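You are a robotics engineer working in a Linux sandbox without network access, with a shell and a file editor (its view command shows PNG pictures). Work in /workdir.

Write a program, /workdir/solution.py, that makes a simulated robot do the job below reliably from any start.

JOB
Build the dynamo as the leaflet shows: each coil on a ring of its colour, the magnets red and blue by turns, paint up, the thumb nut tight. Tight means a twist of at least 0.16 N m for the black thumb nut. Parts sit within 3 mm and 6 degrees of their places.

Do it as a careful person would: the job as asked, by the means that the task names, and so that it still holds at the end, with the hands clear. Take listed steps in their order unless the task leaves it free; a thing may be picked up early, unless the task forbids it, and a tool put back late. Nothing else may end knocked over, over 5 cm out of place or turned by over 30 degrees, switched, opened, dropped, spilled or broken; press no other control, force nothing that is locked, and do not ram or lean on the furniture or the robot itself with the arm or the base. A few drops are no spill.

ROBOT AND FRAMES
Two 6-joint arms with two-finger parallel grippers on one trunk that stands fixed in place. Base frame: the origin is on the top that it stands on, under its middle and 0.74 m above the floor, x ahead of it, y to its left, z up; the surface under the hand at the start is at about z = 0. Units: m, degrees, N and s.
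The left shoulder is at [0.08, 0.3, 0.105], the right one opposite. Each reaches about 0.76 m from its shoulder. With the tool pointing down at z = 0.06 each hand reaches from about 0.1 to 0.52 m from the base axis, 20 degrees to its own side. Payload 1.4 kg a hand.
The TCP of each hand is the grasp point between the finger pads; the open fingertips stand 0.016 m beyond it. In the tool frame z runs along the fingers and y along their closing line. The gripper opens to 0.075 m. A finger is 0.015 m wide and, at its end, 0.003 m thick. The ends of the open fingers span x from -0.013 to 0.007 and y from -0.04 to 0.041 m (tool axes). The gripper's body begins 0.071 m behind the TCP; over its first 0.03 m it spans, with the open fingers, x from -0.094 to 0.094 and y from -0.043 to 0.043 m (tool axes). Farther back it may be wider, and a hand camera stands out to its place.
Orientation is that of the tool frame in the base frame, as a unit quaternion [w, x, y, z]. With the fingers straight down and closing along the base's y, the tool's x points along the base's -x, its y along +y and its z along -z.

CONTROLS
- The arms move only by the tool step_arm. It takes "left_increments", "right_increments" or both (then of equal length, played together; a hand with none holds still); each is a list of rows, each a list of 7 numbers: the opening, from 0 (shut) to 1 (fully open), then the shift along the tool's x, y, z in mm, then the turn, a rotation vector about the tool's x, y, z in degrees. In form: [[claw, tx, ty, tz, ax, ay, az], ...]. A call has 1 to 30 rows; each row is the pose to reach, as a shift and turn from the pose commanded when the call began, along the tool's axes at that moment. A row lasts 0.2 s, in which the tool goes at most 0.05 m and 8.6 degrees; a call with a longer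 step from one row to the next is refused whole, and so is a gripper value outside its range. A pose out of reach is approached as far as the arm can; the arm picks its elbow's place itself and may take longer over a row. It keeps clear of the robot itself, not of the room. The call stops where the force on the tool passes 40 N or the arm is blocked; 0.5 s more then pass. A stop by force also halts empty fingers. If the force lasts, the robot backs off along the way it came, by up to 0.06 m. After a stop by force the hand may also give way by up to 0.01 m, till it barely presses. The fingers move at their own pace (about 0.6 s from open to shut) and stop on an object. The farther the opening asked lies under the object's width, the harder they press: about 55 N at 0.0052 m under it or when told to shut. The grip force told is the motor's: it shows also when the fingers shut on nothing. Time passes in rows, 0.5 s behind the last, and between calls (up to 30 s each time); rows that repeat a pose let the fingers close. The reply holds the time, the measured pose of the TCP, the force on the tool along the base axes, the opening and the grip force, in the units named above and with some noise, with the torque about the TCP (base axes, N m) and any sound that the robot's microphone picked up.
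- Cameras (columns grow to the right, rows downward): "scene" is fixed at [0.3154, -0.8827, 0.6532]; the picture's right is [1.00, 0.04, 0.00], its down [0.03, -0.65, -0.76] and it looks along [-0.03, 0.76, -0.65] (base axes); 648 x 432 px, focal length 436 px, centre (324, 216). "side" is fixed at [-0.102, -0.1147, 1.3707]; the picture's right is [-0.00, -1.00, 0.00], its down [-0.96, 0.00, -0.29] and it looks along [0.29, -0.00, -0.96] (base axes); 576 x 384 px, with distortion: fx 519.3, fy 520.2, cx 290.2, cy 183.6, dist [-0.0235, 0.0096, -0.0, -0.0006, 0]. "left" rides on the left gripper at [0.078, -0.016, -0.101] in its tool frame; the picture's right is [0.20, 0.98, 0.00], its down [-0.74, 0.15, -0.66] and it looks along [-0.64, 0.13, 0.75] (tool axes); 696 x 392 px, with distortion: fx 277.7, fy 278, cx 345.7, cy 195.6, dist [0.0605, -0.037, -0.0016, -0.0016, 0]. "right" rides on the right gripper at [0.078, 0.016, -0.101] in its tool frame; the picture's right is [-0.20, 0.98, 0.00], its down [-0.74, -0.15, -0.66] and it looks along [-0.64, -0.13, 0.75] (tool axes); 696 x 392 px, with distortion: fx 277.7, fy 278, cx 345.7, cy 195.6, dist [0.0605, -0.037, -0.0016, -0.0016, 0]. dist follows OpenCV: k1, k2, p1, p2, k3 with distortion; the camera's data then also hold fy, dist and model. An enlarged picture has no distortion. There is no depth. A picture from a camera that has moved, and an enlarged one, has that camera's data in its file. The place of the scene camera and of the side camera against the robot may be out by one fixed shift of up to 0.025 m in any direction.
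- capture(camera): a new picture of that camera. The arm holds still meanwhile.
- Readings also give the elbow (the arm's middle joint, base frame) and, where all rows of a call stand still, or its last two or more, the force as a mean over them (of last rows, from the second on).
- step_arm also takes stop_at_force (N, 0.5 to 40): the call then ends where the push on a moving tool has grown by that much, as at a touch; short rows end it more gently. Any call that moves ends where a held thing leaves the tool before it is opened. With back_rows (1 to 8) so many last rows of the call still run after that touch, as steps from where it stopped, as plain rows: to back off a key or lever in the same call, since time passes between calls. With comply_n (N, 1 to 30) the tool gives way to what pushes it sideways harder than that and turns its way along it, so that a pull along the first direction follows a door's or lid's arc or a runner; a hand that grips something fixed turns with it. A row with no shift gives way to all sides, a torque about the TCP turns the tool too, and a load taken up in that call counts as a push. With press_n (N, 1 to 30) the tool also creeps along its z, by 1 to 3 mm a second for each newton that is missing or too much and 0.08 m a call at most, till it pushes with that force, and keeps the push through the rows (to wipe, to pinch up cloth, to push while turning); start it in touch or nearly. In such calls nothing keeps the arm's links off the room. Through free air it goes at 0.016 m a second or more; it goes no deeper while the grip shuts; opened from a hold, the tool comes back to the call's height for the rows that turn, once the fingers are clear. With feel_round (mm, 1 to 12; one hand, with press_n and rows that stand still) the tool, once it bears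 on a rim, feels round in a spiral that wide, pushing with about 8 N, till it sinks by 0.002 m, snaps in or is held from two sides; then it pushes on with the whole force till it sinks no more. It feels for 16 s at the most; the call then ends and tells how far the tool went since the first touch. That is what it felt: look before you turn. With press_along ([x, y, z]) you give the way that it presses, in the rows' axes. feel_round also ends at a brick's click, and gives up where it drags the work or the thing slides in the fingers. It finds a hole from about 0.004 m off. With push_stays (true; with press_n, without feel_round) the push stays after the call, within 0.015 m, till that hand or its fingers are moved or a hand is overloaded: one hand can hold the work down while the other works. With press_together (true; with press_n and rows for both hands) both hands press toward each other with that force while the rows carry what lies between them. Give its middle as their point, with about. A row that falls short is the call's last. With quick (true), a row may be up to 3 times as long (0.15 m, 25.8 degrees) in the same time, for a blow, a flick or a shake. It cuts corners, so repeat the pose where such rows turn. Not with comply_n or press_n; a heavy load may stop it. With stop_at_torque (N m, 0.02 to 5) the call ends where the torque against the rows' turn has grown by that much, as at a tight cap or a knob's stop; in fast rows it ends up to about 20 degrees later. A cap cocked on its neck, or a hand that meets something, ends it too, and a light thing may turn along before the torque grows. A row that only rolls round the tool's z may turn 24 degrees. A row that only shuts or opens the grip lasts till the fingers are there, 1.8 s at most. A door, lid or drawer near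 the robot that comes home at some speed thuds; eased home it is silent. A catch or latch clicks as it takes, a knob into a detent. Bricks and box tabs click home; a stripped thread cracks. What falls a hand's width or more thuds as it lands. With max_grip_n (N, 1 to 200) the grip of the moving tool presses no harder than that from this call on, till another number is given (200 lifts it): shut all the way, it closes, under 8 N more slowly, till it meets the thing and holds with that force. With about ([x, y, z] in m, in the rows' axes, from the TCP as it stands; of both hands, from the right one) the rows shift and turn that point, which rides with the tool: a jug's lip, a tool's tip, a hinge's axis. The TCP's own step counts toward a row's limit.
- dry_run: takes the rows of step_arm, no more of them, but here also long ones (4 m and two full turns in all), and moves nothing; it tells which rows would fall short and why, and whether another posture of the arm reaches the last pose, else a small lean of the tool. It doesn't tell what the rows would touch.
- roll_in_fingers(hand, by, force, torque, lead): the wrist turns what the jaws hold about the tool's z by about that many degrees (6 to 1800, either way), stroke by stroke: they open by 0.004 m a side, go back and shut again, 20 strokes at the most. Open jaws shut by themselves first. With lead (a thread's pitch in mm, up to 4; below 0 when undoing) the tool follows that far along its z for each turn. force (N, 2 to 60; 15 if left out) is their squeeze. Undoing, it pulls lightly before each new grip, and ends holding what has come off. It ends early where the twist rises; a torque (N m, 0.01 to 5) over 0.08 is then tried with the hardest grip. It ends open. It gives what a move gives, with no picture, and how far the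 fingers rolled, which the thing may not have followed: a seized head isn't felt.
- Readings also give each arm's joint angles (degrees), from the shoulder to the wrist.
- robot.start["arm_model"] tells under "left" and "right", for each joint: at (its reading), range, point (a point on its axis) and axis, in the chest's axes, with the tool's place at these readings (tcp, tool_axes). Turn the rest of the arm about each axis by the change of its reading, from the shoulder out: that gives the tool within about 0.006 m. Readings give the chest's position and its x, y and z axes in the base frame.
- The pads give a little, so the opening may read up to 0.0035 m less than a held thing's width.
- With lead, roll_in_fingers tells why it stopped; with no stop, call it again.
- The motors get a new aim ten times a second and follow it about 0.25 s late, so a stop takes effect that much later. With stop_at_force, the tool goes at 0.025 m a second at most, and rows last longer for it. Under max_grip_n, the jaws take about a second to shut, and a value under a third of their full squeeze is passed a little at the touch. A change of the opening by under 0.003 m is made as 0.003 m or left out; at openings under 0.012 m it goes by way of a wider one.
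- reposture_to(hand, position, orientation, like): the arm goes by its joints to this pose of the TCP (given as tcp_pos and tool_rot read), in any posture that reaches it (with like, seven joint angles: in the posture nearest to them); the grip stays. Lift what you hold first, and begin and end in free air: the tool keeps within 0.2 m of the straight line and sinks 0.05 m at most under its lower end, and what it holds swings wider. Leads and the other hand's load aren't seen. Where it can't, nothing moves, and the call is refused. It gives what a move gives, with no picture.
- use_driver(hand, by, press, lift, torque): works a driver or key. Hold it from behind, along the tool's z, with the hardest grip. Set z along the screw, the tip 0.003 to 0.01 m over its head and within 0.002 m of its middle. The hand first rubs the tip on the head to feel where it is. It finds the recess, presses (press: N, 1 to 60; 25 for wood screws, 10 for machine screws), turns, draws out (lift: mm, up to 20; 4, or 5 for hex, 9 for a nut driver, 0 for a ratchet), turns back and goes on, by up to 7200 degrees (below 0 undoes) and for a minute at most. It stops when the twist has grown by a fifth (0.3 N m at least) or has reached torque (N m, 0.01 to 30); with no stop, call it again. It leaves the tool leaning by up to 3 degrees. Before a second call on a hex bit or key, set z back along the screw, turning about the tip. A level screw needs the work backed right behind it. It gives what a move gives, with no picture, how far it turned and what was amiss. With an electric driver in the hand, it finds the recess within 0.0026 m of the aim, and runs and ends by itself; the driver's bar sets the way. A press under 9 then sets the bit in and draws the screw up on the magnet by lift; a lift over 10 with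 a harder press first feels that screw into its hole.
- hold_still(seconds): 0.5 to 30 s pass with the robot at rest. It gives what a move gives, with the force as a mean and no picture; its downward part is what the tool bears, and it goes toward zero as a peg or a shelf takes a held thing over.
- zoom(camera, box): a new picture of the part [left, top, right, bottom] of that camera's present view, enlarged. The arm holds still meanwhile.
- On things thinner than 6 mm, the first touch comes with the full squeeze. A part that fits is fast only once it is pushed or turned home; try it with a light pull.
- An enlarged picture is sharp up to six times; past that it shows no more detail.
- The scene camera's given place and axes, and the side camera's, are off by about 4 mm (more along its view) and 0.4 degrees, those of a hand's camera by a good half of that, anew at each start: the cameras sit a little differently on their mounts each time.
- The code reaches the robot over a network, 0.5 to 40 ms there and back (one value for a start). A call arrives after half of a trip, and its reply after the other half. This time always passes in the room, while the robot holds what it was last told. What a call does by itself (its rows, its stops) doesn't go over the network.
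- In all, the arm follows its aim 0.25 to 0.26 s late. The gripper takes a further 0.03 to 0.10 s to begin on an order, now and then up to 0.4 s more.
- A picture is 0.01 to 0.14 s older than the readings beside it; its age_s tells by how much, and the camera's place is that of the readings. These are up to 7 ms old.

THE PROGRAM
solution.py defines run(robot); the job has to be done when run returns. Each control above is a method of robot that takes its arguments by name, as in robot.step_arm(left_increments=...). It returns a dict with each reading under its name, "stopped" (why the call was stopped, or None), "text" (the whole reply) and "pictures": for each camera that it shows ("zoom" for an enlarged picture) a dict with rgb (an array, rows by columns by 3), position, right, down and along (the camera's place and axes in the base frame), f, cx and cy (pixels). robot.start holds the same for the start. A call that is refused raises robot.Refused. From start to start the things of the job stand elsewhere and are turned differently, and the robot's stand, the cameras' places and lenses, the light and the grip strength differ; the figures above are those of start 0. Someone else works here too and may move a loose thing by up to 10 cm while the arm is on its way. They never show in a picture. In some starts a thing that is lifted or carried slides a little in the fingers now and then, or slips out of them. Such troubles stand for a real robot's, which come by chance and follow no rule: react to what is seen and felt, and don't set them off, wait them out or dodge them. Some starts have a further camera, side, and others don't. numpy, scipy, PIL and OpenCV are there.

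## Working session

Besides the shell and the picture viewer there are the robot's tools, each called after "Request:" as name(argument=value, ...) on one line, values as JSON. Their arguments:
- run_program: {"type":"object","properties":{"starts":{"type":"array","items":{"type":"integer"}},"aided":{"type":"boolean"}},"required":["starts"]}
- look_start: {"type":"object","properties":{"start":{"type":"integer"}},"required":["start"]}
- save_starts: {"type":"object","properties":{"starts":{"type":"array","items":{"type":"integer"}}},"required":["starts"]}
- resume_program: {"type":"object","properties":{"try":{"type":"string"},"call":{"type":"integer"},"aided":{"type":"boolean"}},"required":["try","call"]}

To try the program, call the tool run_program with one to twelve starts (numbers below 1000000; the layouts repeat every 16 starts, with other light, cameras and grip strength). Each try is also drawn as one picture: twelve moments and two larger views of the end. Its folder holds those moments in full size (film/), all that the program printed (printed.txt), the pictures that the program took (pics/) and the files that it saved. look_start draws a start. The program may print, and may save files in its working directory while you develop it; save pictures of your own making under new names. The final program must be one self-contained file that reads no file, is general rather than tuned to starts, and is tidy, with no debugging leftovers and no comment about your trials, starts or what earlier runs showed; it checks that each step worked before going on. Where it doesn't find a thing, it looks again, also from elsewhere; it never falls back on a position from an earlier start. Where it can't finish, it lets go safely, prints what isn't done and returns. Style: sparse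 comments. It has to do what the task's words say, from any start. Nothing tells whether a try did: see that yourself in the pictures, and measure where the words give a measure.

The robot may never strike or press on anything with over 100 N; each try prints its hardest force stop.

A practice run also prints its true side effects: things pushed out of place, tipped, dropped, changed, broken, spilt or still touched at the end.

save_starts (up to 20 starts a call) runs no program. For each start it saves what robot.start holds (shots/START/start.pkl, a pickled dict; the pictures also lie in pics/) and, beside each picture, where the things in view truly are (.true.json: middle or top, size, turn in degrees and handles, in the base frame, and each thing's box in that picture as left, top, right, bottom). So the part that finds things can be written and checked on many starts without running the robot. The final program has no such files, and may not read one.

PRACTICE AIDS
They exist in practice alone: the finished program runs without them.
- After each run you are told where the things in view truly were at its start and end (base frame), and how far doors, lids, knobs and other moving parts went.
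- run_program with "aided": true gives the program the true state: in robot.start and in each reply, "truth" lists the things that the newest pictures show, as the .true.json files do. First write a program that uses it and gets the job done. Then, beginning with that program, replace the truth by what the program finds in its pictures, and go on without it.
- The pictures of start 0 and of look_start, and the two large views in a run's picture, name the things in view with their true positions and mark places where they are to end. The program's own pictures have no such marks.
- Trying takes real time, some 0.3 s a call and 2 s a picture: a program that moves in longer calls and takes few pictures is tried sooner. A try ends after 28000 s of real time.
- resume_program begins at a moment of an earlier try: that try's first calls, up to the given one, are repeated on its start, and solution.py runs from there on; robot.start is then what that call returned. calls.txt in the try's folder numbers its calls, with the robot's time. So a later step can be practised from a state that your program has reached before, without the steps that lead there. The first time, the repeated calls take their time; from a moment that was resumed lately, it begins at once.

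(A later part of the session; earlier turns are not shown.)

```bash
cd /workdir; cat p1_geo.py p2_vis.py
```

```text
"""Builds the pedal desk dynamo. Lengths are in mm; a pose is a 4 x 4 matrix."""
import re
from collections import namedtuple
from functools import lru_cache
from itertools import combinations, product

import cv2
import numpy as np
from scipy.ndimage import gaussian_filter1d, minimum_filter1d
from scipy.optimize import linear_sum_assignment
from scipy.spatial.transform import Rotation

UP = np.array([0.0, 0.0, 1.0])


class Trouble(Exception):
    """A step did not work and may be tried again."""


class GiveUp(Exception):
    """The job cannot be finished."""


def frame(place=(0, 0, 0), axes=None):
    pose = np.eye(4)
    pose[:3, 3] = place
    if axes is not None:
        pose[:3, :3] = axes
    return pose


def raised(pose, mm):
    return frame(UP * mm) @ pose


def turn(vector):
    return cv2.Rodrigues(np.asarray(vector, float))[0]


def turn_of(axes):
    return Rotation.from_matrix(axes[:3, :3]).as_rotvec()


def about_z(degrees):
    return turn([0, 0, np.radians(degrees)])


def between(a, b):
    """The shortest turn that takes the direction a to b."""
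    axis = np.cross(a, b)
    size = np.linalg.norm(axis)
    return turn((axis / size if size > 1e-9 else np.array([1.0, 0, 0])) * np.arctan2(size, a @ b))


def angle(a, b):
    return np.degrees(np.arctan2(np.linalg.norm(np.cross(a, b)), a @ b))


def inverse(pose):
    return frame(-pose[:3, :3].T @ pose[:3, 3], pose[:3, :3].T)


def apply(pose, points):
    return np.asarray(points, float) @ pose[:3, :3].T + pose[:3, 3]


def wrap(degrees, period=360):
    return (degrees + period / 2) % period - period / 2


def bearing_of(vector):
    return np.degrees(np.arctan2(vector[1], vector[0]))


def polar(radius, degrees, z=0.0):
    a = np.radians(degrees)
    return np.stack(np.broadcast_arrays(radius * np.cos(a), radius * np.sin(a), z), -1)


def apart(a, b):
    return float(np.hypot(a[0] - b[0], a[1] - b[1]))


# A rim is a level circle on a part (origin: the middle of its foot). The part's own colour is
# found `inset` mm from it. `arc` is the stretch in view: its middle, counted from the side
# that faces the camera, and its half width. Only plain rims serve for the first, wide search.
Rim = namedtuple('Rim', 'radius z inset arc plain rough x y', defaults=(True, 0.0, 0.0, 0.0))
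Solid = namedtuple('Solid', 'x y radius foot top')
Probe = namedtuple('Probe', 'tone radius z arc x y', defaults=(0.0, 0.0))
Shape = namedtuple('Shape', 'radius height rims probes solids', defaults=((),))
ALL, NEAR, FAR = (0, 180), (0, 62), (180, 85)

PLATE_TOP, PEG_TOP, SHAFT_TOP = 12.0, 32.0, 73.3
DISC_TOP, POCKET_TOP = 3.8, 10.9
PEGS = polar(54.0, np.arange(6) * 60.0)
POCKETS = polar(55.0, np.arange(4) * 90.0)


def coil_shape(colour):
    rims = [Rim(18, 18, -5, FAR), Rim(7.5, 18, 5, ALL), Rim(18, 18, -5, NEAR, False),
            Rim(18, 16, None, NEAR, False), Rim(18, 0, None, NEAR, False)]
    return Shape(18, 18, rims, [[Probe(colour, 10, 18, ALL), Probe(colour, 16, 18, ALL)],
                                [Probe('-' + colour, 21, 18, FAR)]])


def magnet_shape(colour):
    rims = [Rim(12.5, 15, -4, FAR), Rim(12.5, 5.7, -2.5, NEAR), Rim(12.5, 15, -4, NEAR, False),
            Rim(12.33, 0, None, NEAR, False)]
    return Shape(12.5, 16, rims, [[Probe(colour, 4, 16, ALL), Probe(colour, 10.5, 16, ALL)],
                                  [Probe('-' + colour, 15, 16, FAR), Probe('-' + colour, 12.5, 2, NEAR)]])


def stator_shape():
    rims = [Rim(83.27, PLATE_TOP, -3, ALL, False)]
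    for x, y, _ in PEGS:
        rims += [Rim(22.6, PLATE_TOP, -2.5, ALL, x=x, y=y), Rim(14.15, PLATE_TOP, 2.5, ALL, False, x=x, y=y)]
    probes = [[Probe('paint', 20.3, PLATE_TOP, ALL, x, y) for x, y, _ in PEGS],
              [Probe('dark', 25, PLATE_TOP, ALL, x, y) for x, y, _ in PEGS],
              [Probe('dark', 80, PLATE_TOP, ALL)], [Probe('-dark', 88, PLATE_TOP, FAR), Probe('-dark', 90, 0, NEAR)]]
    solids = [Solid(0, 0, 5, 0, SHAFT_TOP)] + [Solid(x, y, 6.75, 0, PEG_TOP) for x, y, _ in PEGS]
    return Shape(85, PLATE_TOP, rims, probes, solids)


def rotor_shape():
    rims = [Rim(75, DISC_TOP, -2, ALL), Rim(20.96, 26, -2.2, ALL), Rim(16.6, 26, 2.2, ALL)]
    for x, y, _ in POCKETS:
        rims += [Rim(16.2, POCKET_TOP, -1.1, ALL, x=x, y=y), Rim(14, POCKET_TOP, 1.1, ALL, x=x, y=y)]
    probes = [[Probe('orange', 72, DISC_TOP, ALL), Probe('orange', 30, DISC_TOP, ALL)],
              [Probe('-orange', 79, DISC_TOP, FAR), Probe('-orange', 79, 0, NEAR)]]
    solids = [Solid(0, 0, 21, 0, 26)] + [Solid(x, y, 16.2, 0, POCKET_TOP) for x, y, _ in POCKETS]
    return Shape(75, DISC_TOP, rims, probes, solids)


SHAPES = {
    'stator': stator_shape(),
    'rotor': rotor_shape(),
    'yellow': coil_shape('yellow'), 'green': coil_shape('green'), 'white': coil_shape('white'),
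    'red': magnet_shape('red'), 'blue': magnet_shape('blue'),
    'sleeve': Shape(9, 24, [Rim(9, 24, -1.5, ALL), Rim(6.05, 24, 1.5, NEAR), Rim(5.5, 23.3, -2, FAR),
                            Rim(9, 0, -2, NEAR)],
                    [[Probe('brass', 9, 4, (0, 45)), Probe('brass', 9, 12, (0, 45)), Probe('brass', 9, 20, (0, 45))],
                     [Probe('dim', 3, 24, ALL)], [Probe('-dark', 7.5, 24, ALL)],
                     [Probe('-brass', 12, 24, FAR), Probe('-brass', 12, 0, NEAR)]]),
    'bearing': Shape(15, 9, [Rim(12.55, 9, -2.1, ALL), Rim(8.3, 9, 2.1, ALL), Rim(5.55, 8.5, None, NEAR, False)],
                     [[Probe('dark', 10.4, 9, ALL)], [Probe('-dark', 7, 9, ALL), Probe('-dark', 13.8, 9, ALL)]]),
    'nut': Shape(16, 15, [Rim(15.5, 15, -4, FAR, rough=0.5), Rim(5.4, 15, 4, ALL),
                          Rim(15.5, 4, -2, NEAR, rough=0.5)],
                 [[Probe('dark', 7.5, 15, ALL), Probe('dark', 13.5, 15, ALL)],
                  [Probe('-dark', 19, 15, FAR), Probe('-dark', 22, 2, NEAR)]]),
}

TONES = {
    'wood': lambda a, b, v: (abs(a) < 0.14) & (abs(b) < 0.24) & (v > -0.85),
    'yellow': lambda a, b, v: (abs(a) < 0.22) & (b > 0.45) & (v > 0.0),
    'green': lambda a, b, v: (a < -0.6) & (b > -0.2) & (v > -0.8),
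    'white': lambda a, b, v: (a < -0.1) & (a > -0.45) & (b < -0.2) & (b > -0.65) & (v > 0.08),
    'paper': lambda a, b, v: (a < -0.08) & (a > -0.45) & (b < -0.2) & (b > -0.65) & (v > -0.5),
    'red': lambda a, b, v: (a > 0.45) & (b < 0.05) & (v > -0.9),
    'blue': lambda a, b, v: (a < -0.3) & (b < -0.65),
    'orange': lambda a, b, v: (a > 0.38) & (b > 0.1),
    'brass': lambda a, b, v: (a > -0.08) & (a < 0.5) & (b > 0.3) & (v < 0.2),
    'dark': lambda a, b, v: (v < -0.75) & (abs(a) < 0.6),
    'dim': lambda a, b, v: v < -0.5,
    'gold': lambda a, b, v: (a > -0.25) & (a < 0.5) & (b > 0.3),
    'moss': lambda a, b, v: (a < -0.55) & (b > -0.3) & (v > -1.5),
    'copper': lambda a, b, v: (a > 0.25) & (b > -0.1),
    'steel': lambda a, b, v: (abs(a + 0.2) < 0.25) & (abs(b + 0.35) < 0.3) & (v > -0.75),
    'black': lambda a, b, v: (abs(a + 0.1) < 0.45) & (b > -0.9) & ((v < -0.75) | (v < -0.15) & (b < -0.25)),
}


def log_tones(rgb):
    level = np.log(rgb + 8.0)
    return np.stack([level[..., 0] - level[..., 1], level[..., 1] - level[..., 2], level.max(-1)], -1)


class View:
    """A picture with its camera. `blind` marks what the robot's own hand hides, `known` other parts."""

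    def __init__(self, picture, wood=None):
        self.rgb = np.asarray(picture['rgb'], np.float32)
        self.size = np.array(self.rgb.shape[1::-1])
        u, _, vt = np.linalg.svd(np.array([picture['right'], picture['down'], picture['along']], float).T)
        self.pose = frame(np.array(picture['position']) * 1000, u @ vt)
        self.reading, self.width = None, 0.0
        self.focal = np.array([picture['f'], picture.get('fy') or picture['f']], float)
        self.centre = np.array([picture['cx'], picture['cy']], float) - 0.5
        self.lens = picture.get('dist')
        self.blind, self.known = np.zeros((2, *self.rgb.shape[:2]), np.uint8)
        self.tones = log_tones(cv2.GaussianBlur(self.rgb, (0, 0), 0.6))
        self.masks = {}
        self.wood = self.wood_tone() if wood is None else wood

    def wood_tone(self):
        tones = self.tones[::4, ::4].reshape(-1, 3)
        a, b, v = tones.T
        likely = (a > 0.08) & (a < 0.36) & (b > 0.2) & (b < 0.62) & (v > 4.1)
        return np.median(tones[likely], 0) if likely.sum() > 300 else np.array([0.21, 0.38, 4.9])

    @property
    def eye(self):
        return self.pose[:3, 3]

    def mask(self, tone):
        if tone not in self.masks:
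            if tone[0] == '-':
                self.masks[tone] = ~self.mask(tone[1:])
            elif tone == 'paint':
                self.masks[tone] = self.any_of(('yellow', 'green', 'white'))
            else:
                self.masks[tone] = TONES[tone](*np.moveaxis(self.tones - self.wood, -1, 0))
        return self.masks[tone]

    def any_of(self, tones):
        return np.any([self.mask(tone) for tone in tones], 0)

    def bend(self, flat):
        if self.lens is None:
            return flat
        k1, k2, p1, p2, k3 = self.lens
        x, y = np.clip(flat[..., 0], -2, 2), np.clip(flat[..., 1], -2, 2)
        r2 = np.minimum(x * x + y * y, 2.3)
        gain = r2 * (k1 + r2 * (k2 + r2 * k3))
        return flat + np.stack([x * gain + 2 * p1 * x * y + p2 * (r2 + 2 * x * x),
                                y * gain + 2 * p2 * x * y + p1 * (r2 + 2 * y * y)], -1)

    def project(self, points):
        seen = (points - self.eye) @ self.pose[:3, :3]
        return self.bend(seen[..., :2] / np.maximum(seen[..., 2:], 1.0)) * self.focal + self.centre

    def on_level(self, pixels, z):
        bent = (np.asarray(pixels, float) - self.centre) / self.focal
        flat = bent
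        for _ in range(4):
            flat = flat + bent - self.bend(flat)
        rays = np.concatenate([flat, np.ones_like(flat[..., :1])], -1) @ self.pose[:3, :3].T
        return self.eye + rays * (z - self.eye[2]) / np.minimum(rays[..., 2:], -0.02)

    def scale_at(self, point):
        return self.focal[0] / max((point - self.eye) @ self.pose[:3, 2], 1.0)

    def lookup(self, pixels):
        """Row and column of each pixel, and whether the picture shows it."""
        whole = np.rint(np.clip(pixels, -9, 9999)).astype(int)
        inside = ((whole >= 2) & (whole < self.size - 2)).all(-1)
        cols, rows = np.moveaxis(np.clip(whole, 0, self.size - 1), -1, 0)
        return rows, cols, inside & (self.blind[rows, cols] == 0)

    def colours(self, pixels):
        pixels = pixels.astype(np.float32)
        return cv2.remap(self.rgb, pixels[..., 0], pixels[..., 1], cv2.INTER_LINEAR, borderMode=cv2.BORDER_REPLICATE)

    def silhouette(self, points):
        hull = cv2.convexHull(np.clip(self.project(points), -5000, 5000).astype(np.int32))
        return cv2.fillConvexPoly(np.zeros_like(self.blind), hull, 1)

    def cover(self, points):
        self.blind |= self.silhouette(points)

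    def explain(self, points, tones):
        """Marks as known what shows one of the tones within the outline of the points."""
        self.known |= cv2.dilate(self.silhouette(points) & self.any_of(tones), np.ones((3, 3), np.uint8))

    def unexplained(self, pixels):
        rows, cols, shown = self.lookup(pixels)
        return rows, cols, shown & (self.known[rows, cols] == 0)


def hidden(points, eye, solids, margin=0.6):
    """Which points lie behind one of the upright cylinders, seen from the eye."""
    rise = np.maximum(eye[2] - points[..., 2], 1.0)
    way = eye[:2] - points[..., :2]
    result = np.zeros(points.shape[:-1], bool)
    for x, y, radius, foot, top in solids:
        offset = np.array([x, y]) - points[..., :2]
        first = np.maximum(foot - points[..., 2], 0) / rise
        last = (top - points[..., 2]) / rise
        share = np.clip((offset * way).sum(-1) / np.maximum((way * way).sum(-1), 1e-6), first, last)
        gap = np.linalg.norm(offset - share[..., None] * way, axis=-1)
        result |= (last > first + 1e-3) & (gap < radius + margin)
    return result


def arc_angles(item, eye, count):
    middle, half = item.arc
    return bearing_of(eye[:2] - (item.x, item.y)) + middle + half * (2 * np.arange(count) + 1 - count) / count


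def likeness(view, groups, pose, shifts, solids=()):
    """How well the tones round each shifted place match the probes, from 0 to 1."""
    eye = apply(inverse(pose), view.eye)
    score = np.ones(len(shifts))
    for group in groups:
        hits, seen, total = np.zeros(len(shifts)), np.zeros(len(shifts)), 0
        for probe in group:
            count = int(np.clip(probe.radius * probe.arc[1] / 150, 5, 28))
            points = polar(probe.radius, arc_angles(probe, eye, count), probe.z) + (probe.x, probe.y, 0)
            points = points[~hidden(points, eye, solids, 0.0)]
            rows, cols, shown = view.lookup(view.project(apply(pose, points[None] + shifts[:, None])))
            hits += (view.mask(probe.tone)[rows, cols] & shown).sum(1)
            seen += shown.sum(1)
            total += len(points)
        score *= hits / np.maximum(seen, max(0.35 * total, 1))
    return score


def outline_match(view, rims, pose, shifts, width, solids=()):
    """How much of the rims has an edge within `width` mm at each shifted place, from 0 to 1."""
    eye = apply(inverse(pose), view.eye)
    sides = []
    for rim in rims:
        angles = arc_angles(rim, eye, 16)
        points = np.array([polar(rim.radius + side * (width + rim.rough), angles, rim.z) for side in (-1, 1)])
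        points += (rim.x, rim.y, 0)
        sides.append(points[:, ~hidden(points.mean(0), eye, solids)])
    pixels = [view.project(apply(pose, points[None] + shifts[:, None])) for points in np.concatenate(sides, 1)]
    if not pixels[0].size:
        return np.zeros(len(shifts))
    shown = view.lookup(pixels[0])[2] & view.lookup(pixels[1])[2]
    contrast = np.linalg.norm(view.colours(pixels[0]) - view.colours(pixels[1]), axis=-1)
    return (shown * contrast ** 2 / (contrast ** 2 + 200)).sum(1) / np.maximum(shown.sum(1), shown.shape[1] / 2)


def grid(span, step):
    line = np.arange(-round(span / step), round(span / step) + 1) * step
    return np.stack([*np.meshgrid(line, line), np.zeros((len(line),) * 2)], -1).reshape(-1, 3)


def best_shift(view, groups, pose, span, step, solids=()):
    """Slides the probes over the part's own level; gives the best pose and its score."""
    shifts = grid(span, step)
    score = likeness(view, groups, pose, shifts, solids)
    best = shifts[np.argmax(score)]
    plateau = (score >= score.max() - 0.03) & (np.linalg.norm(shifts - best, axis=1) < 4 * step)
    return pose @ frame(shifts[plateau].mean(0)), float(score.max())


def height_over(view, tone, radius, pose):
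    """How far above its place a part stands whose seat fixes its axis, from the far edge of its top."""
    heights = np.arange(-4, 12, 0.5)
    probes = [[Probe(tone, radius - 1.3, 15, ALL)], [Probe('-' + tone, radius + 1.3, 15, FAR)]]
    score = likeness(view, probes, pose, heights[:, None] * UP)
    return heights[score > score.max() - 0.1].mean() if score.max() > 0.7 else None


def find_edges(view, rim, pose, reach, solids):
    """Searches across a rim for its edge; gives the points, where they show, and the normals."""
    eye = apply(inverse(pose), view.eye)
    middle = np.array([rim.x, rim.y, 0.0])
    scale = view.scale_at(apply(pose, middle))
    angles = arc_angles(rim, eye, int(np.clip(rim.radius * scale * rim.arc[1] / 110, 12, 96)))
    points = polar(rim.radius, angles, rim.z) + middle
    pixels = view.project(apply(pose, points))
    tangent = view.project(apply(pose, polar(rim.radius, angles + 0.1, rim.z) + middle)) - pixels
    tangent /= np.maximum(np.linalg.norm(tangent, axis=1, keepdims=True), 1e-9)
    normal = np.stack([-tangent[:, 1], tangent[:, 0]], -1) * np.sign(rim.inset or 1)
    span = max((reach + rim.rough) * scale, 1.5)
    shown = ~hidden(points, eye, solids)
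    for side in (-1, 0, 1):
        shown &= view.lookup(pixels + side * min(span, 4) * normal)[2]
    if shown.sum() < 3:
        return np.zeros((0, 3)), np.zeros((0, 2)), np.zeros((0, 2)), np.zeros(0, bool)
    points, pixels, tangent, normal, angles = (v[shown] for v in (points, pixels, tangent, normal, angles))
    step = max(0.5, span / 16)
    steps = np.arange(-int(span / step) - 7, int(span / step) + 8) * step
    line = pixels[:, None] + steps[None, :, None] * normal[:, None]
    profile = sum(view.colours(line + side * tangent[:, None]) for side in (-1, 0, 1)) / 3
    slope = np.linalg.norm(profile[:, 8:-4] - profile[:, 4:-8], axis=2)
    weight = np.exp(-0.7 * (steps[6:-6] / span) ** 2) * view.lookup(line[:, 6:-6])[2]
    if rim.inset:
        face = view.colours(view.project(apply(pose, polar(rim.radius + rim.inset, angles, rim.z) + middle))[None])
        off = log_tones(profile[:, :-12] + 20) - log_tones(np.median(face[0], 0) + 20)
        weight = weight / (1 + ((off / (0.35, 0.35, 0.4)) ** 2).sum(-1))
    peak = (slope[:, 1:-1] >= slope[:, :-2]) & (slope[:, 1:-1] >= slope[:, 2:])
    worth = (slope * weight)[:, 1:-1] * peak
    row, at = np.arange(len(points)), worth.argmax(1) + 1
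    before, top, after = (slope[row, at + k] for k in (-1, 0, 1))
    fine = np.clip(0.5 * (after - before) / np.maximum(2 * top - before - after, 1e-6), -1, 1)
    return points, pixels + (steps[at + 6] + fine * step)[:, None] * normal, normal, (top > 5) & (worth.max(1) > 0.7)


# The share of the points on the plain rims that lie on an edge, their number, and that share for all rims.
Fit = namedtuple('Fit', 'pose quality count support', defaults=(0.0, 0, 0.0))


def better(a, b):
    return b if b.quality + b.support > a.quality + a.support else a


def fit(view, shape, pose, reaches, slack=(8.0, 5.0), solids=()):
    """Fits the shape's rims to the edges in the view. `slack`: the trust in the pose, mm and degrees."""
    solids = list(shape.solids) + list(solids)
    stiffness = np.repeat([1 / slack[0], 1 / np.radians(slack[1])], 3)
    first, scale = pose, view.scale_at(pose[:3, 3])
    for reach in reaches:
        rims = [rim for rim in shape.rims if rim.plain or reach < 0.7]
        edges = [find_edges(view, rim, pose, reach, solids) for rim in rims]
        points, pixels, normal, clear = (np.concatenate(column) for column in zip(*edges))
        sizes = [len(edge[0]) for edge in edges]
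        rough = np.repeat([rim.rough for rim in rims], sizes)
        plain = np.repeat([rim.plain for rim in rims], sizes)
        spread = np.maximum(reach * scale / 4, 0.45) + 1.5 * rough * scale
        for _ in range(4):
            world = apply(pose, points)
            shown = view.project(world)
            miss = ((pixels - shown) * normal).sum(1)
            along = np.stack([((view.project(world + axis * 0.1) - shown) * normal).sum(1) * 10
                              for axis in np.eye(3)], -1)
            rows = np.hstack([along, np.cross(world - pose[:3, 3], along)])
            weight = clear / (spread ** 2 + miss ** 2) * spread ** 2 / (spread ** 2 + 0.3 * miss ** 2)
            drift = np.append(pose[:3, 3] - first[:3, 3], turn_of(pose[:3, :3] @ first[:3, :3].T))
            change = np.linalg.solve(np.diag(stiffness ** 2) + rows.T @ (rows * weight[:, None]),
                                     rows.T @ (miss * weight) - stiffness ** 2 * drift)
            pose = frame(pose[:3, 3] + change[:3], turn(change[3:]) @ pose[:3, :3])
    good = clear & (abs(miss) < 0.6 + (0.08 + 1.4 * rough) * scale)
    return Fit(pose, (good & plain).sum() / max(plain.sum(), 1), int(plain.sum()), good.sum() / max(len(good), 1))


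def locate(view, shape, pose, span, slack, solids=()):
    """The best fit of the shape within about `span` mm of the pose."""
    solids = list(solids)
    shifts = grid(span, 1.0)
    tone = likeness(view, shape.probes, pose, shifts, solids)
    hiding = solids + list(shape.solids)
    scores = []
    for depth in (0.0, -0.03, 0.03):
        start = frame((pose[:3, 3] - view.eye) * depth) @ pose
        match = outline_match(view, shape.rims, start, shifts * (1 + depth), 0.8, hiding)
        scores += [(score, start, shift * (1 + depth), shift)
                   for score, shift in zip(match * (3 + tone), shifts)]
    best, tried = Fit(pose), []
    for _, start, step, shift in sorted(scores, key=lambda score: -score[0]):
        if all(np.linalg.norm(shift - other) > 1.5 for other in tried):
            tried.append(shift)
            best = better(best, fit(view, shape, start @ frame(step), (1.5, 1.0, 0.6, 0.5), slack, solids))
            if min(best.quality, best.support + 0.15) > 0.88 or len(tried) > 5:
                break
    return best


def locate_wheel(view, shape, pose, span, slack, solids=()):
    """For the stator and the rotor: the rims round the axis give the place, then the others the heading."""
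    hub = [rim for rim in shape.rims if rim.x == rim.y == 0]
    first = [rim for rim in shape.rims if rim.x > 0 and abs(rim.y) < 1]
    count = (len(shape.rims) - len(hub)) // len(first)
    if span > 8:
        pose = best_shift(view, shape.probes[-2:], pose, span, max(span / 30, 1.5), solids)[0]
    pose = locate(view, shape._replace(rims=[rim._replace(plain=True) for rim in hub]), pose, 7, slack, solids).pose
    headings = np.arange(360) - 180 // count
    match = outline_match(view, [rim._replace(x=0, y=0) for rim in first], pose, polar(first[0].x, headings), 1.0)
    pose = pose @ frame(axes=about_z(headings[match.reshape(count, -1).sum(0).argmax()]))
    best = Fit(pose)
    for off in (0, 2.3, -2.3):
        best = better(best, fit(view, shape, pose @ frame(axes=about_z(off)), (1.5, 1, 0.6, 0.5), slack, solids))
        if best.quality > 0.88:
            break
    return best


def find(view, kind, pose, span, slack, solids=()):
    search = locate_wheel if kind in ('stator', 'rotor') else locate
    return search(view, SHAPES[kind], pose, span, slack, solids)


# A part seen from any side: the tones that give it away, the least score of a true match, its
# cylinders (radius, foot, top), and bands of tone that face down (-1), outward (0) or up (1).
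Band = namedtuple('Band', 'tone radius z facing')
Skin = namedtuple('Skin', 'tones least bodies bands')


def bands(tone, radii, heights, facing):
    return [Band(tone, radius, z, facing) for radius in radii for z in heights]


def both_ends(tone, radii, height):
    return bands(tone, radii, [0], -1) + bands(tone, radii, [height], 1)


def coil_skin(tone):
    return Skin((tone, 'copper'), 0.19, [(18, 0, 18)],
                both_ends(tone, [10, 15.5], 18) + bands(tone, [18], [1, 17], 0) + bands('copper', [17], [6, 9, 12], 0))


def magnet_skin(tone):
    return Skin((tone, 'black'), 0.23, [(12.5, 0, 15.5)],
                bands('black', [5, 10], [0], -1) + bands('black', [12.5], [2.5], 0)
                + bands(tone, [5, 10], [16], 1) + bands(tone, [12.5], [8, 13], 0))


SKINS = {
    'yellow': coil_skin('gold'), 'green': coil_skin('moss'), 'white': coil_skin('paper'),
    'red': magnet_skin('red'), 'blue': magnet_skin('blue'),
    'sleeve': Skin(('gold',), 0.3, [(9, 0, 24)], both_ends('gold', [7.5], 24) + bands('gold', [9], [3, 9, 15, 21], 0)),
    'bearing': Skin(('steel', 'dark'), 0.27, [(15, 0, 9)],
                    both_ends('steel', [7, 13.8], 9) + both_ends('dark', [10, 11], 9)),
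    'nut': Skin(('black',), 0.53, [(15.7, 4, 15), (9, 0, 4)],
                bands('black', [13], [4], -1) + bands('black', [7.5], [0], -1) + bands('black', [8, 13], [15], 1)
                + bands('black', [15], [7, 12], 0)),
    'rotor': Skin(('orange',), 0.2, [(75, 0, DISC_TOP), (21, DISC_TOP, 26)],
                  bands('orange', [35, 55, 70], [DISC_TOP], 1) + bands('orange', [19], [26], 1)
                  + bands('-orange', [3], [19], 1)),
}


def skin_match(views, skin, middles, axes, width):
    """How well parts with these middles and axes match the views in tone and outline, from 0 to 1."""
    half = max(top for _, _, top in skin.bodies) / 2
    toned, painted, samples, edged, outline = np.zeros((5, len(middles)))
    for view in views:
        sight = view.eye - middles
        distance = np.linalg.norm(sight, axis=1, keepdims=True)
        end_on = (sight * axes).sum(1, keepdims=True) / distance
        near = sight - axes * end_on * distance
        near /= np.maximum(np.linalg.norm(near, axis=1, keepdims=True), 1e-6)
        across = np.cross(axes, near)

        def pixels(radius, angles, z):
            ring = polar(radius, angles)[None]
            return view.project(middles[:, None] + ring[..., :1] * near[:, None] + ring[..., 1:2] * across[:, None]
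                                + (z - half + 0 * end_on)[..., None] * axes[:, None])

        for tone, radius, z, facing in skin.bands:
            angles = np.arange(0, 360, 45) if facing else np.linspace(-55, 55, 5)
            weight = np.maximum(facing * end_on, 0) if facing else np.sqrt(1 - np.minimum(end_on ** 2, 1))
            rows, cols, shown = view.unexplained(pixels(radius, angles, z))
            hits = (weight * view.mask(tone)[rows, cols] * shown).mean(1)
            toned += hits
            painted += hits * (tone == skin.tones[0])
            samples += (weight * np.maximum(shown, 0.3)).mean(1)
        way = np.sign(end_on)
        arcs = (np.linspace(110, 250, 7), way), (np.linspace(-70, 70, 7), -way), ((-88, 88), 0 * way)
        for radius, foot, top in skin.bodies:
            middle, reach = (foot + top) / 2, (top - foot) / 2
            for angles, side in arcs:
                inner, outer = (pixels(radius + mm, angles, middle + side * (reach + mm)) for mm in (-width, width))
                shown = view.unexplained(inner)[2] & view.lookup(outer)[2]
                contrast = (np.log((view.colours(inner) + 12) / (view.colours(outer) + 12)) ** 2).sum(-1)
                edged += radius * (shown * contrast / (contrast + 0.15)).sum(1)
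                outline += radius * np.maximum(shown, 0.3).sum(1)
    samples = np.maximum(samples, 1e-6)
    return (toned / samples) ** 2 * np.minimum(0.5 + 8 * painted / samples, 1) * edged / outline


def toned_places(views, kind, near):
    """Places in the air round `near` that show the part's tones in all views."""
    places = (grid(130, 4) + (*near[:2], 0) + np.arange(6, 76, 4)[:, None, None] * UP).reshape(-1, 3)
    worth, seen = np.ones(len(places)), np.zeros(len(places))
    for view in views:
        own = view.any_of(SKINS[kind].tones) & (view.blind == 0) & (view.known == 0)
        size = SHAPES[kind].radius * view.scale_at(near)
        inner, outer = (cv2.blur(np.float32(own), (1 + int(size * share),) * 2) for share in (1.3, 4))
        rows, cols, shown = view.lookup(view.project(places))
        worth = np.where(shown, np.minimum(worth, (inner - 0.7 * outer)[rows, cols]), worth)
        seen += shown
    return places, worth * (seen > 1)


def gaps(points, posts):
    """The level distance from each point to each upright cylinder."""
    return np.hypot(points[:, :1] - posts[:, 0], points[:, 1:2] - posts[:, 1]) - posts[:, 2]


def locate_fallen(views, kind, near, bodies):
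    """The best pose, in any attitude, of a part that has come to rest near a place, and its score.

    A random search that narrows down. `bodies` are the known things, which it may lie on but not in.
    """
    skin, random = SKINS[kind], np.random.default_rng(0)
    radius, half = SHAPES[kind].radius, max(top for _, _, top in skin.bodies) / 2

    def room_round(points):
        return np.hypot(np.maximum(gaps(points, bodies), 0), np.maximum(points[:, 2:] - bodies[:, 4], 0)).min(1)

    def afloat(middles, axes):
        lowest = middles[:, 2] - half * abs(axes[:, 2]) - radius * np.hypot(axes[:, 0], axes[:, 1])
        return lowest - ((gaps(middles, bodies) < radius) * bodies[:, 4]).max(1)

    places, worth = toned_places(views, kind, near)
    room = room_round(places)
    worth *= (room > 3) & ((places[:, 2] < radius + 6) | (room < radius + 25))
    places = places[np.argsort(-worth)[:np.clip((worth > 0.4 * worth.max()).sum(), 1, 1500)]]
    middles = places[random.integers(len(places), size=12000)]
    axes = np.zeros_like(middles) + UP
    for mm, spread, width in ((1.5, 2, 3), (3, 0.4, 2.5), (2.5, 0.3, 2), (2, 0.2, 1.5), (1.3, 0.12, 1.2),
                              (0.8, 0.07, 1), (0.5, 0.04, 1)):
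        moved = random.random((len(middles), 1)) > 0.05
        middles = middles + moved * random.normal(0, mm, middles.shape)
        axes = (axes + moved * random.normal(0, spread, axes.shape)) * np.sign(random.random(moved.shape) - 0.1)
        steep, room = abs(axes[:, 2]) > 0.7 * np.linalg.norm(axes, axis=1), room_round(middles)
        alone = room > np.hypot(radius, half) + 4
        square = alone | (random.random(len(axes)) < 0.2)
        axes[square] *= np.where(steep[square, None], UP, 1 - UP)
        axes /= np.linalg.norm(axes, axis=1, keepdims=True)
        rest = np.where(steep, half, radius)[alone]
        middles[alone, 2] = np.clip(middles[alone, 2], rest - 3, rest + 3)
        possible = (room > min(radius, half) - 3) & (steep | (kind != 'rotor'))
        likely = (0.88 + 0.12 * square) * np.interp(afloat(middles, axes), (3, 12), (1, 0.7))
        scores = skin_match(views, skin, middles, axes, width) * possible * likely
        order = np.argsort(-scores)[:1500]
        cells = np.rint(np.hstack([middles[order] / (4 * mm), axes[order] / max(2 * spread, 0.3)]))
        kept = order[np.sort(np.unique(cells, axis=0, return_index=True)[1])[:int(60 * mm)]]
        score, middles, axes = scores[kept[0]], np.repeat(middles[kept], 40, 0), np.repeat(axes[kept], 40, 0)
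    return frame(middles[0] - half * axes[0], between(UP, axes[0])), score
```

```bash
cd /workdir; cat p3_arm.py; ps aux | grep python | head
```

```text
FLIP = np.diag([-1.0, 1.0, -1.0])
TIP, FULL_WIDTH = 16.0, 75.0
UPPER_ARM, FOREARM = 264.0, 252.2
Posture = namedtuple('Posture', 'points axes spare')


def pointing_down(yaw, lean=0.0):
    """Tool axes with the fingers down. The camera looks toward `yaw`; `lean` tips the fingers that way."""
    return about_z(yaw) @ turn([0, -np.radians(lean), 0]) @ FLIP


def finger_section(z):
    """The back edge and the thickness of a finger at this place along the tool."""
    return np.interp(z, (-56, 10, TIP), (-94, -10, -6)), np.interp(z, (-56, -8, TIP), (27, 7.2, 3))


def hand_hulls(width, behind=-94.0):
    """Convex pieces of the hand as its camera sees it, in the tool frame, cut off at x = `behind`."""
    hulls = []
    for side in (-1, 1):
        for levels in ((TIP, 10, -8), (-8, -62)):
            hulls.append([(x, side * (width / 2 + y), z) for z in levels
                          for x in (7, max(finger_section(z)[0], behind)) for y in (0, finger_section(z)[1])])
    half = max(width / 2 + 30, 50)
    hulls.append([(x, y, z) for x in (12, -94) for y in (-half, half) for z in (-60, -100)])
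    return [np.array(hull, float) for hull in hulls]


@lru_cache(None)
def hand_points(width):
    """Points all over the fingers, the gripper's body, its camera and the wrist, in the tool frame."""
    points = []
    for z in np.linspace(TIP, -56, 13):
        back, thick = finger_section(z)
        for x in np.linspace(7, back, 2 + int((7 - back) / 12)):
            points += [(x, side * (width / 2 + thick), z) for side in (-1, 1)]
        points += [(x, side * width / 2, z) for x in (7, back) for side in (-1, 1)]
    half = max(width / 2 + 27, 45)
    points += [(x, y, -62) for x in np.linspace(-94, 12, 8) for y in np.linspace(-half, half, 9)]
    points += [(x, y, -75) for x in np.linspace(25, 100, 6) for y in np.linspace(-42, 42, 6)]
    rings = [polar(45, np.arange(0, 360, 30), z) - (43, 0, 0) for z in (-130, -200, -270)]
    return np.vstack([points] + rings)


class Arm:
    """One arm. `tool` is where the hand truly is: the reading, corrected by the joints' offsets."""

    def __init__(self, robot, name):
        self.robot, self.name = robot, name
        start = robot.start
        self.base = (np.array(start['chest position']) + start['arm_model'][name]['point'][0] * np.array([1, 1, 0]))
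        self.base *= 1000
        self.offsets = np.zeros(6)
        self.note(start)
        self.opening = FULL_WIDTH
        self.wide = View(start['pictures'][name])
        self.mount = inverse(self.reading) @ self.wide.pose
        self.wood = None
        self.tips_found = False
        self.load, self.load_width = None, 0.0
        self.home = self.pose_at((-12 if name == 'right' else 0, 235, 150, 0, 0, 0))
        self.parked = False

    def note(self, reply):
        w, x, y, z = reply[self.name + '_tool_rot']
        self.reading = frame(np.array(reply[self.name + '_tcp_pos']) * 1000,
                             Rotation.from_quat([x, y, z, w]).as_matrix())
        self.width = reply[self.name + '_grip_width'] * 1000
        self.force = np.array(reply[self.name + '_ft_force'])
        self.torque = np.array(reply[self.name + '_wrist_torque'])
        self.stopped = reply['stopped']

    def posture(self, pose):
        """The joints' axes at a pose of the tool, and the degrees left to the nearest joint limit."""
        cross = apply(pose, (-43.5, 0, -166.6))
        heading = bearing_of(cross - self.base)
        out, side, along = polar(1, heading), polar(1, heading + 90), pose[:3, 2]
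        link = along - (along @ side) * side
        link /= np.linalg.norm(link)
        shoulder, wrist = self.base + 20 * out, cross - 74 * link
        span = np.linalg.norm(wrist - shoulder)

        def pitch(vector):
            return np.degrees(np.arctan2(vector @ out, vector[2]))

        spread = (UPPER_ARM ** 2 + span ** 2 - FOREARM ** 2) / (2 * UPPER_ARM * span)
        upper = pitch(wrist - shoulder) - np.degrees(np.arccos(np.clip(spread, -1, 1)))
        elbow = shoulder + turn(side * np.radians(upper)) @ UP * UPPER_ARM
        fore = pitch(wrist - elbow) + 13.8
        rock = np.cross(side, link)
        spare = min(88 - abs(wrap(pitch(link) - fore)), 175 - fore + upper, fore - upper - 35,
                    118 - angle(rock, pose[:3, 0]))
        return Posture(np.array([self.base, shoulder, elbow, wrist, cross, cross]),
                       np.array([UP, side, side, side, rock, along]), spare)

    def bent(self, pose, offsets):
        points, axes, _ = self.posture(pose)
        for point, axis, offset in zip(points[::-1], axes[::-1], offsets[::-1]):
            twist = turn(axis * offset)
            pose = frame(point - twist @ point, twist) @ pose
        return pose

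    @property
    def tool(self):
        return self.bent(self.reading, self.offsets)

    pose = tool

    def spare(self, pose):
        return self.posture(self.bent(pose, -self.offsets)).spare

    def within_reach(self, pose):
        """The pose, leaned outward as far as the wrist needs."""
        side = polar(1, bearing_of(pose[:3, 3] - self.base) + 90)
        for lean in range(0, 40, 2):
            leaned = frame(pose[:3, 3], turn(-side * np.radians(lean)) @ pose[:3, :3])
            if self.spare(leaned) > 2:
                return leaned
        return pose

    def stance(self, pose):
        """A pose as bearing, radius and height about the base, then roll and tilt."""
        axes = pose[:3, :3] @ FLIP
        tilt = between(UP, axes[:, 2])
        yaw = bearing_of((tilt.T @ axes)[:, 0])
        heading = bearing_of(pose[:3, 3] - self.base)
        return np.array([heading, apart(pose[:3, 3], self.base), pose[2, 3], wrap(yaw - heading),
                         *(about_z(-heading) @ turn_of(tilt))[:2]])

    def pose_at(self, stance):
        heading, radius, z, roll, *tilt = stance
        place = polar(radius, heading, z) + self.base * (1, 1, 0)
        return frame(place, about_z(heading) @ turn([*tilt, 0]) @ pointing_down(roll))

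    def rows(self, poses):
        back = inverse(self.reading)
        steps = [back @ self.bent(pose, -self.offsets) for pose in poses]
        return [[self.opening / FULL_WIDTH, *step[:3, 3].tolist(), *np.degrees(turn_of(step)).tolist()]
                for step in steps]

    def send(self, rows, **options):
        self.note(self.robot.step_arm(**{self.name + '_increments': rows}, **options))

    def stay(self, count=1, **options):
        self.send([[self.opening / FULL_WIDTH, 0, 0, 0, 0, 0, 0]] * count, **options)

    def follow(self, corners, pace=40.0, **options):
        """Goes smoothly along a chain of poses, at most `pace` mm a row."""
        corners = [self.tool] + list(corners)
        steps = [inverse(a) @ b for a, b in zip(corners, corners[1:])]
        lengths = [max(np.linalg.norm(step[:3, 3]) / pace, np.degrees(np.linalg.norm(turn_of(step))) / 7.5, 1e-6)
                   for step in steps]
        marks = np.append(0, np.cumsum(lengths))
        count = int(np.ceil(marks[-1] + min(marks[-1], 2)))
        speeds = np.minimum(np.minimum(np.arange(count) + 1, count - np.arange(count)), 3.0)
        while marks[-1] * speeds.max() / speeds.sum() > 1:
            speeds = np.insert(speeds, len(speeds) // 2, speeds.max())
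        poses = []
        for mark in np.cumsum(speeds) / speeds.sum() * marks[-1]:
            k = min(np.searchsorted(marks, mark) - 1, len(steps) - 1)
            share = (mark - marks[k]) / lengths[k]
            poses.append(corners[k] @ frame(steps[k][:3, 3] * share, turn(turn_of(steps[k]) * share)))
        for chunk in np.array_split(np.arange(len(poses)), 1 + (len(poses) - 1) // 23):
            self.send(self.rows(poses[max(chunk[0] - 1, 0):chunk[-1] + 1]), **options)
            if self.stopped:
                break

    def settle(self, goal):
        for _ in range(2):
            miss = goal[:3, 3] - self.tool[:3, 3]
            if np.linalg.norm(miss) < 1.2:
                break
            self.follow([frame(0.75 * miss) @ self.tool], 15.0)

    def creep(self, goal):
        """A fine move that always ends from above and from one side, to take up the joints' play and friction."""
        back = polar(4, bearing_of(goal[:3, 3] - self.base) - 90, 6)
        step = inverse(self.tool) @ goal
        if np.linalg.norm(step[:3, 3]) > 15 or np.linalg.norm(turn_of(step)) > np.radians(5):
            self.follow([raised(self.tool, 4), frame(back) @ goal], 10.0)
        self.send(self.rows([frame(back * share) @ goal for share in (0.6, 1, 0.8, 0.55, 0.3, 0.13, 0)]))
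        self.check_hold()
        if self.stopped or self.force[2] > 14:
            raise Trouble(f'something is in the way of the {self.name} hand')

    def twist(self, centre, roll, **options):
        """Rolls the upright hand about a point."""
        start = self.stance(self.tool)[3]
        rolls = np.linspace(start, roll, int(abs(roll - start) / 7.2) + 2)[1:]
        self.send(self.rows([self.upright(centre, each) for each in rolls]), **options)

    def upright(self, place, roll):
        return frame(place, pointing_down(bearing_of(place - self.base) + roll))

    def roll_range(self, place):
        rolls = [roll for roll in range(-80, 81, 5) if self.spare(self.upright(place, roll)) > 2.5]
        if len(rolls) < 5:
            raise Trouble(f'the {self.name} wrist has no room to turn')
        return rolls[0], rolls[-1]

    def grip(self, opening, force=None):
        self.opening = min(opening, FULL_WIDTH)
        self.stay(**({} if force is None else {'max_grip_n': force}))

    def take(self, part):
        part.put(part.pose, self)
        part.local[1, 3] -= apply(inverse(self.tool), part.middle)[1]
        self.load, self.load_width = part, self.width

    def holds(self):
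        return self.width > self.load_width - 4

    def check_hold(self):
        if self.load is not None and (not self.holds() or 'left the tool' in (self.stopped or '')):
            raise Trouble(f'the {self.load} slipped out of the fingers')

    def aim(self, view):
        """Sets the view's camera from the present calibration; gives the change."""
        before, tool = view.pose, self.bent(view.reading, self.offsets)
        view.pose = tool @ self.mount
        return view.pose @ inverse(before)

    def look(self, points=None):
        """A picture of the hand camera: all of it, or enlarged round the points."""
        if points is None:
            view = View(self.robot.capture(camera=self.name)['pictures'][self.name], self.wood)
        else:
            self.wide.pose = self.tool @ self.mount
            size = self.wide.size
            pixels = np.clip(self.wide.project(np.asarray(points, float)), 0, size)
            low, high = pixels.min(0), pixels.max(0)
            half = size * np.clip(((high - low) / size).max(), 0.19, 1.0) / 2
            middle = np.clip((low + high) / 2, half, size - half)
            box = np.rint([*(middle - half), *(middle + half)]).astype(int).tolist()
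            view = View(self.robot.zoom(camera=self.name, box=box)['pictures']['zoom'], self.wood)
        view.reading, view.width = self.reading, self.width
        self.aim(view)
        self.mask_hand(view)
        return view

    def mask_hand(self, view, behind=-94.0):
        tool = view.pose @ inverse(self.mount)
        view.blind[:] = 0
        for hull in hand_hulls(view.width, behind):
            view.cover(apply(tool, hull))
        grow = 1 + 2 * int(np.ceil(0.6 * view.scale_at(tool[:3, 3])))
        view.blind = cv2.dilate(view.blind, np.ones((grow, grow), np.uint8))

    def find_fingertips(self):
        """Corrects the camera's place on the hand by the outline of the open fingers."""
        if self.tips_found:
            return
        points, ways = [], []
        for side in (-1, 1):
            for z in np.linspace(13, -5, 10):
                points.append((7, side * (self.width / 2 + finger_section(z)[1]), z))
                ways.append((0, side, 0))
            points += [(7, side * (self.width / 2 + y), TIP) for y in (1.5, 2.0)] * 2
            ways += [(0, 0, 1)] * 4
        points, ways = np.array(points), np.array(ways)
        view = self.look(apply(self.tool, [(7, y, z) for y in (-52, 52) for z in (-12, 30)]))
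        view.pose = self.mount.copy()
        line = np.arange(-8.0, 8.1)
        shifts = np.stack(np.meshgrid(line, line, line[::2]), -1).reshape(-1, 3) @ view.pose[:3, :3].T
        inner, outer = (np.log(view.colours(view.project(points + side * ways - shifts[:, None])).sum(-1) + 20)
                        for side in (-1, 1))
        view.pose[:3, 3] += shifts[np.clip(outer - inner, -0.3, 0.3).sum(1).argmax()]
        steps = np.arange(-1.5, 1.5, 0.05)
        normals = np.cross(points - view.eye, np.where(ways[:, 2:] > 0, (0, 1, 0), ways * 0.175 - (0, 0, 1)))
        normals /= np.linalg.norm(normals, axis=1, keepdims=True)
        for _ in range(3):
            light = view.colours(view.project(points[:, None] + steps[None, :, None] * ways[:, None])).sum(-1)
            rise = np.gradient(gaussian_filter1d(light, 3), axis=1)
            misses, shift = -steps[rise.argmax(1)] * (ways * normals).sum(1), np.zeros(3)
            for _ in range(6):
                weight = (rise.max(1) > 2.5) / (1 + ((misses - normals @ shift) / 0.3) ** 2)
                shift = np.linalg.solve(normals.T @ (normals * weight[:, None]) + 0.002 * np.eye(3),
                                        normals.T @ (misses * weight))
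            view.pose[:3, 3] += shift
        if min(weight[:14].mean(), weight[14:].mean()) > 0.7 and weight[ways[:, 2] > 0].mean() > 0.3:
            self.mount, self.tips_found = view.pose, True
agent     3125  0.0  0.0   4320  2688 ?        S    10:11   0:00 grep python
```

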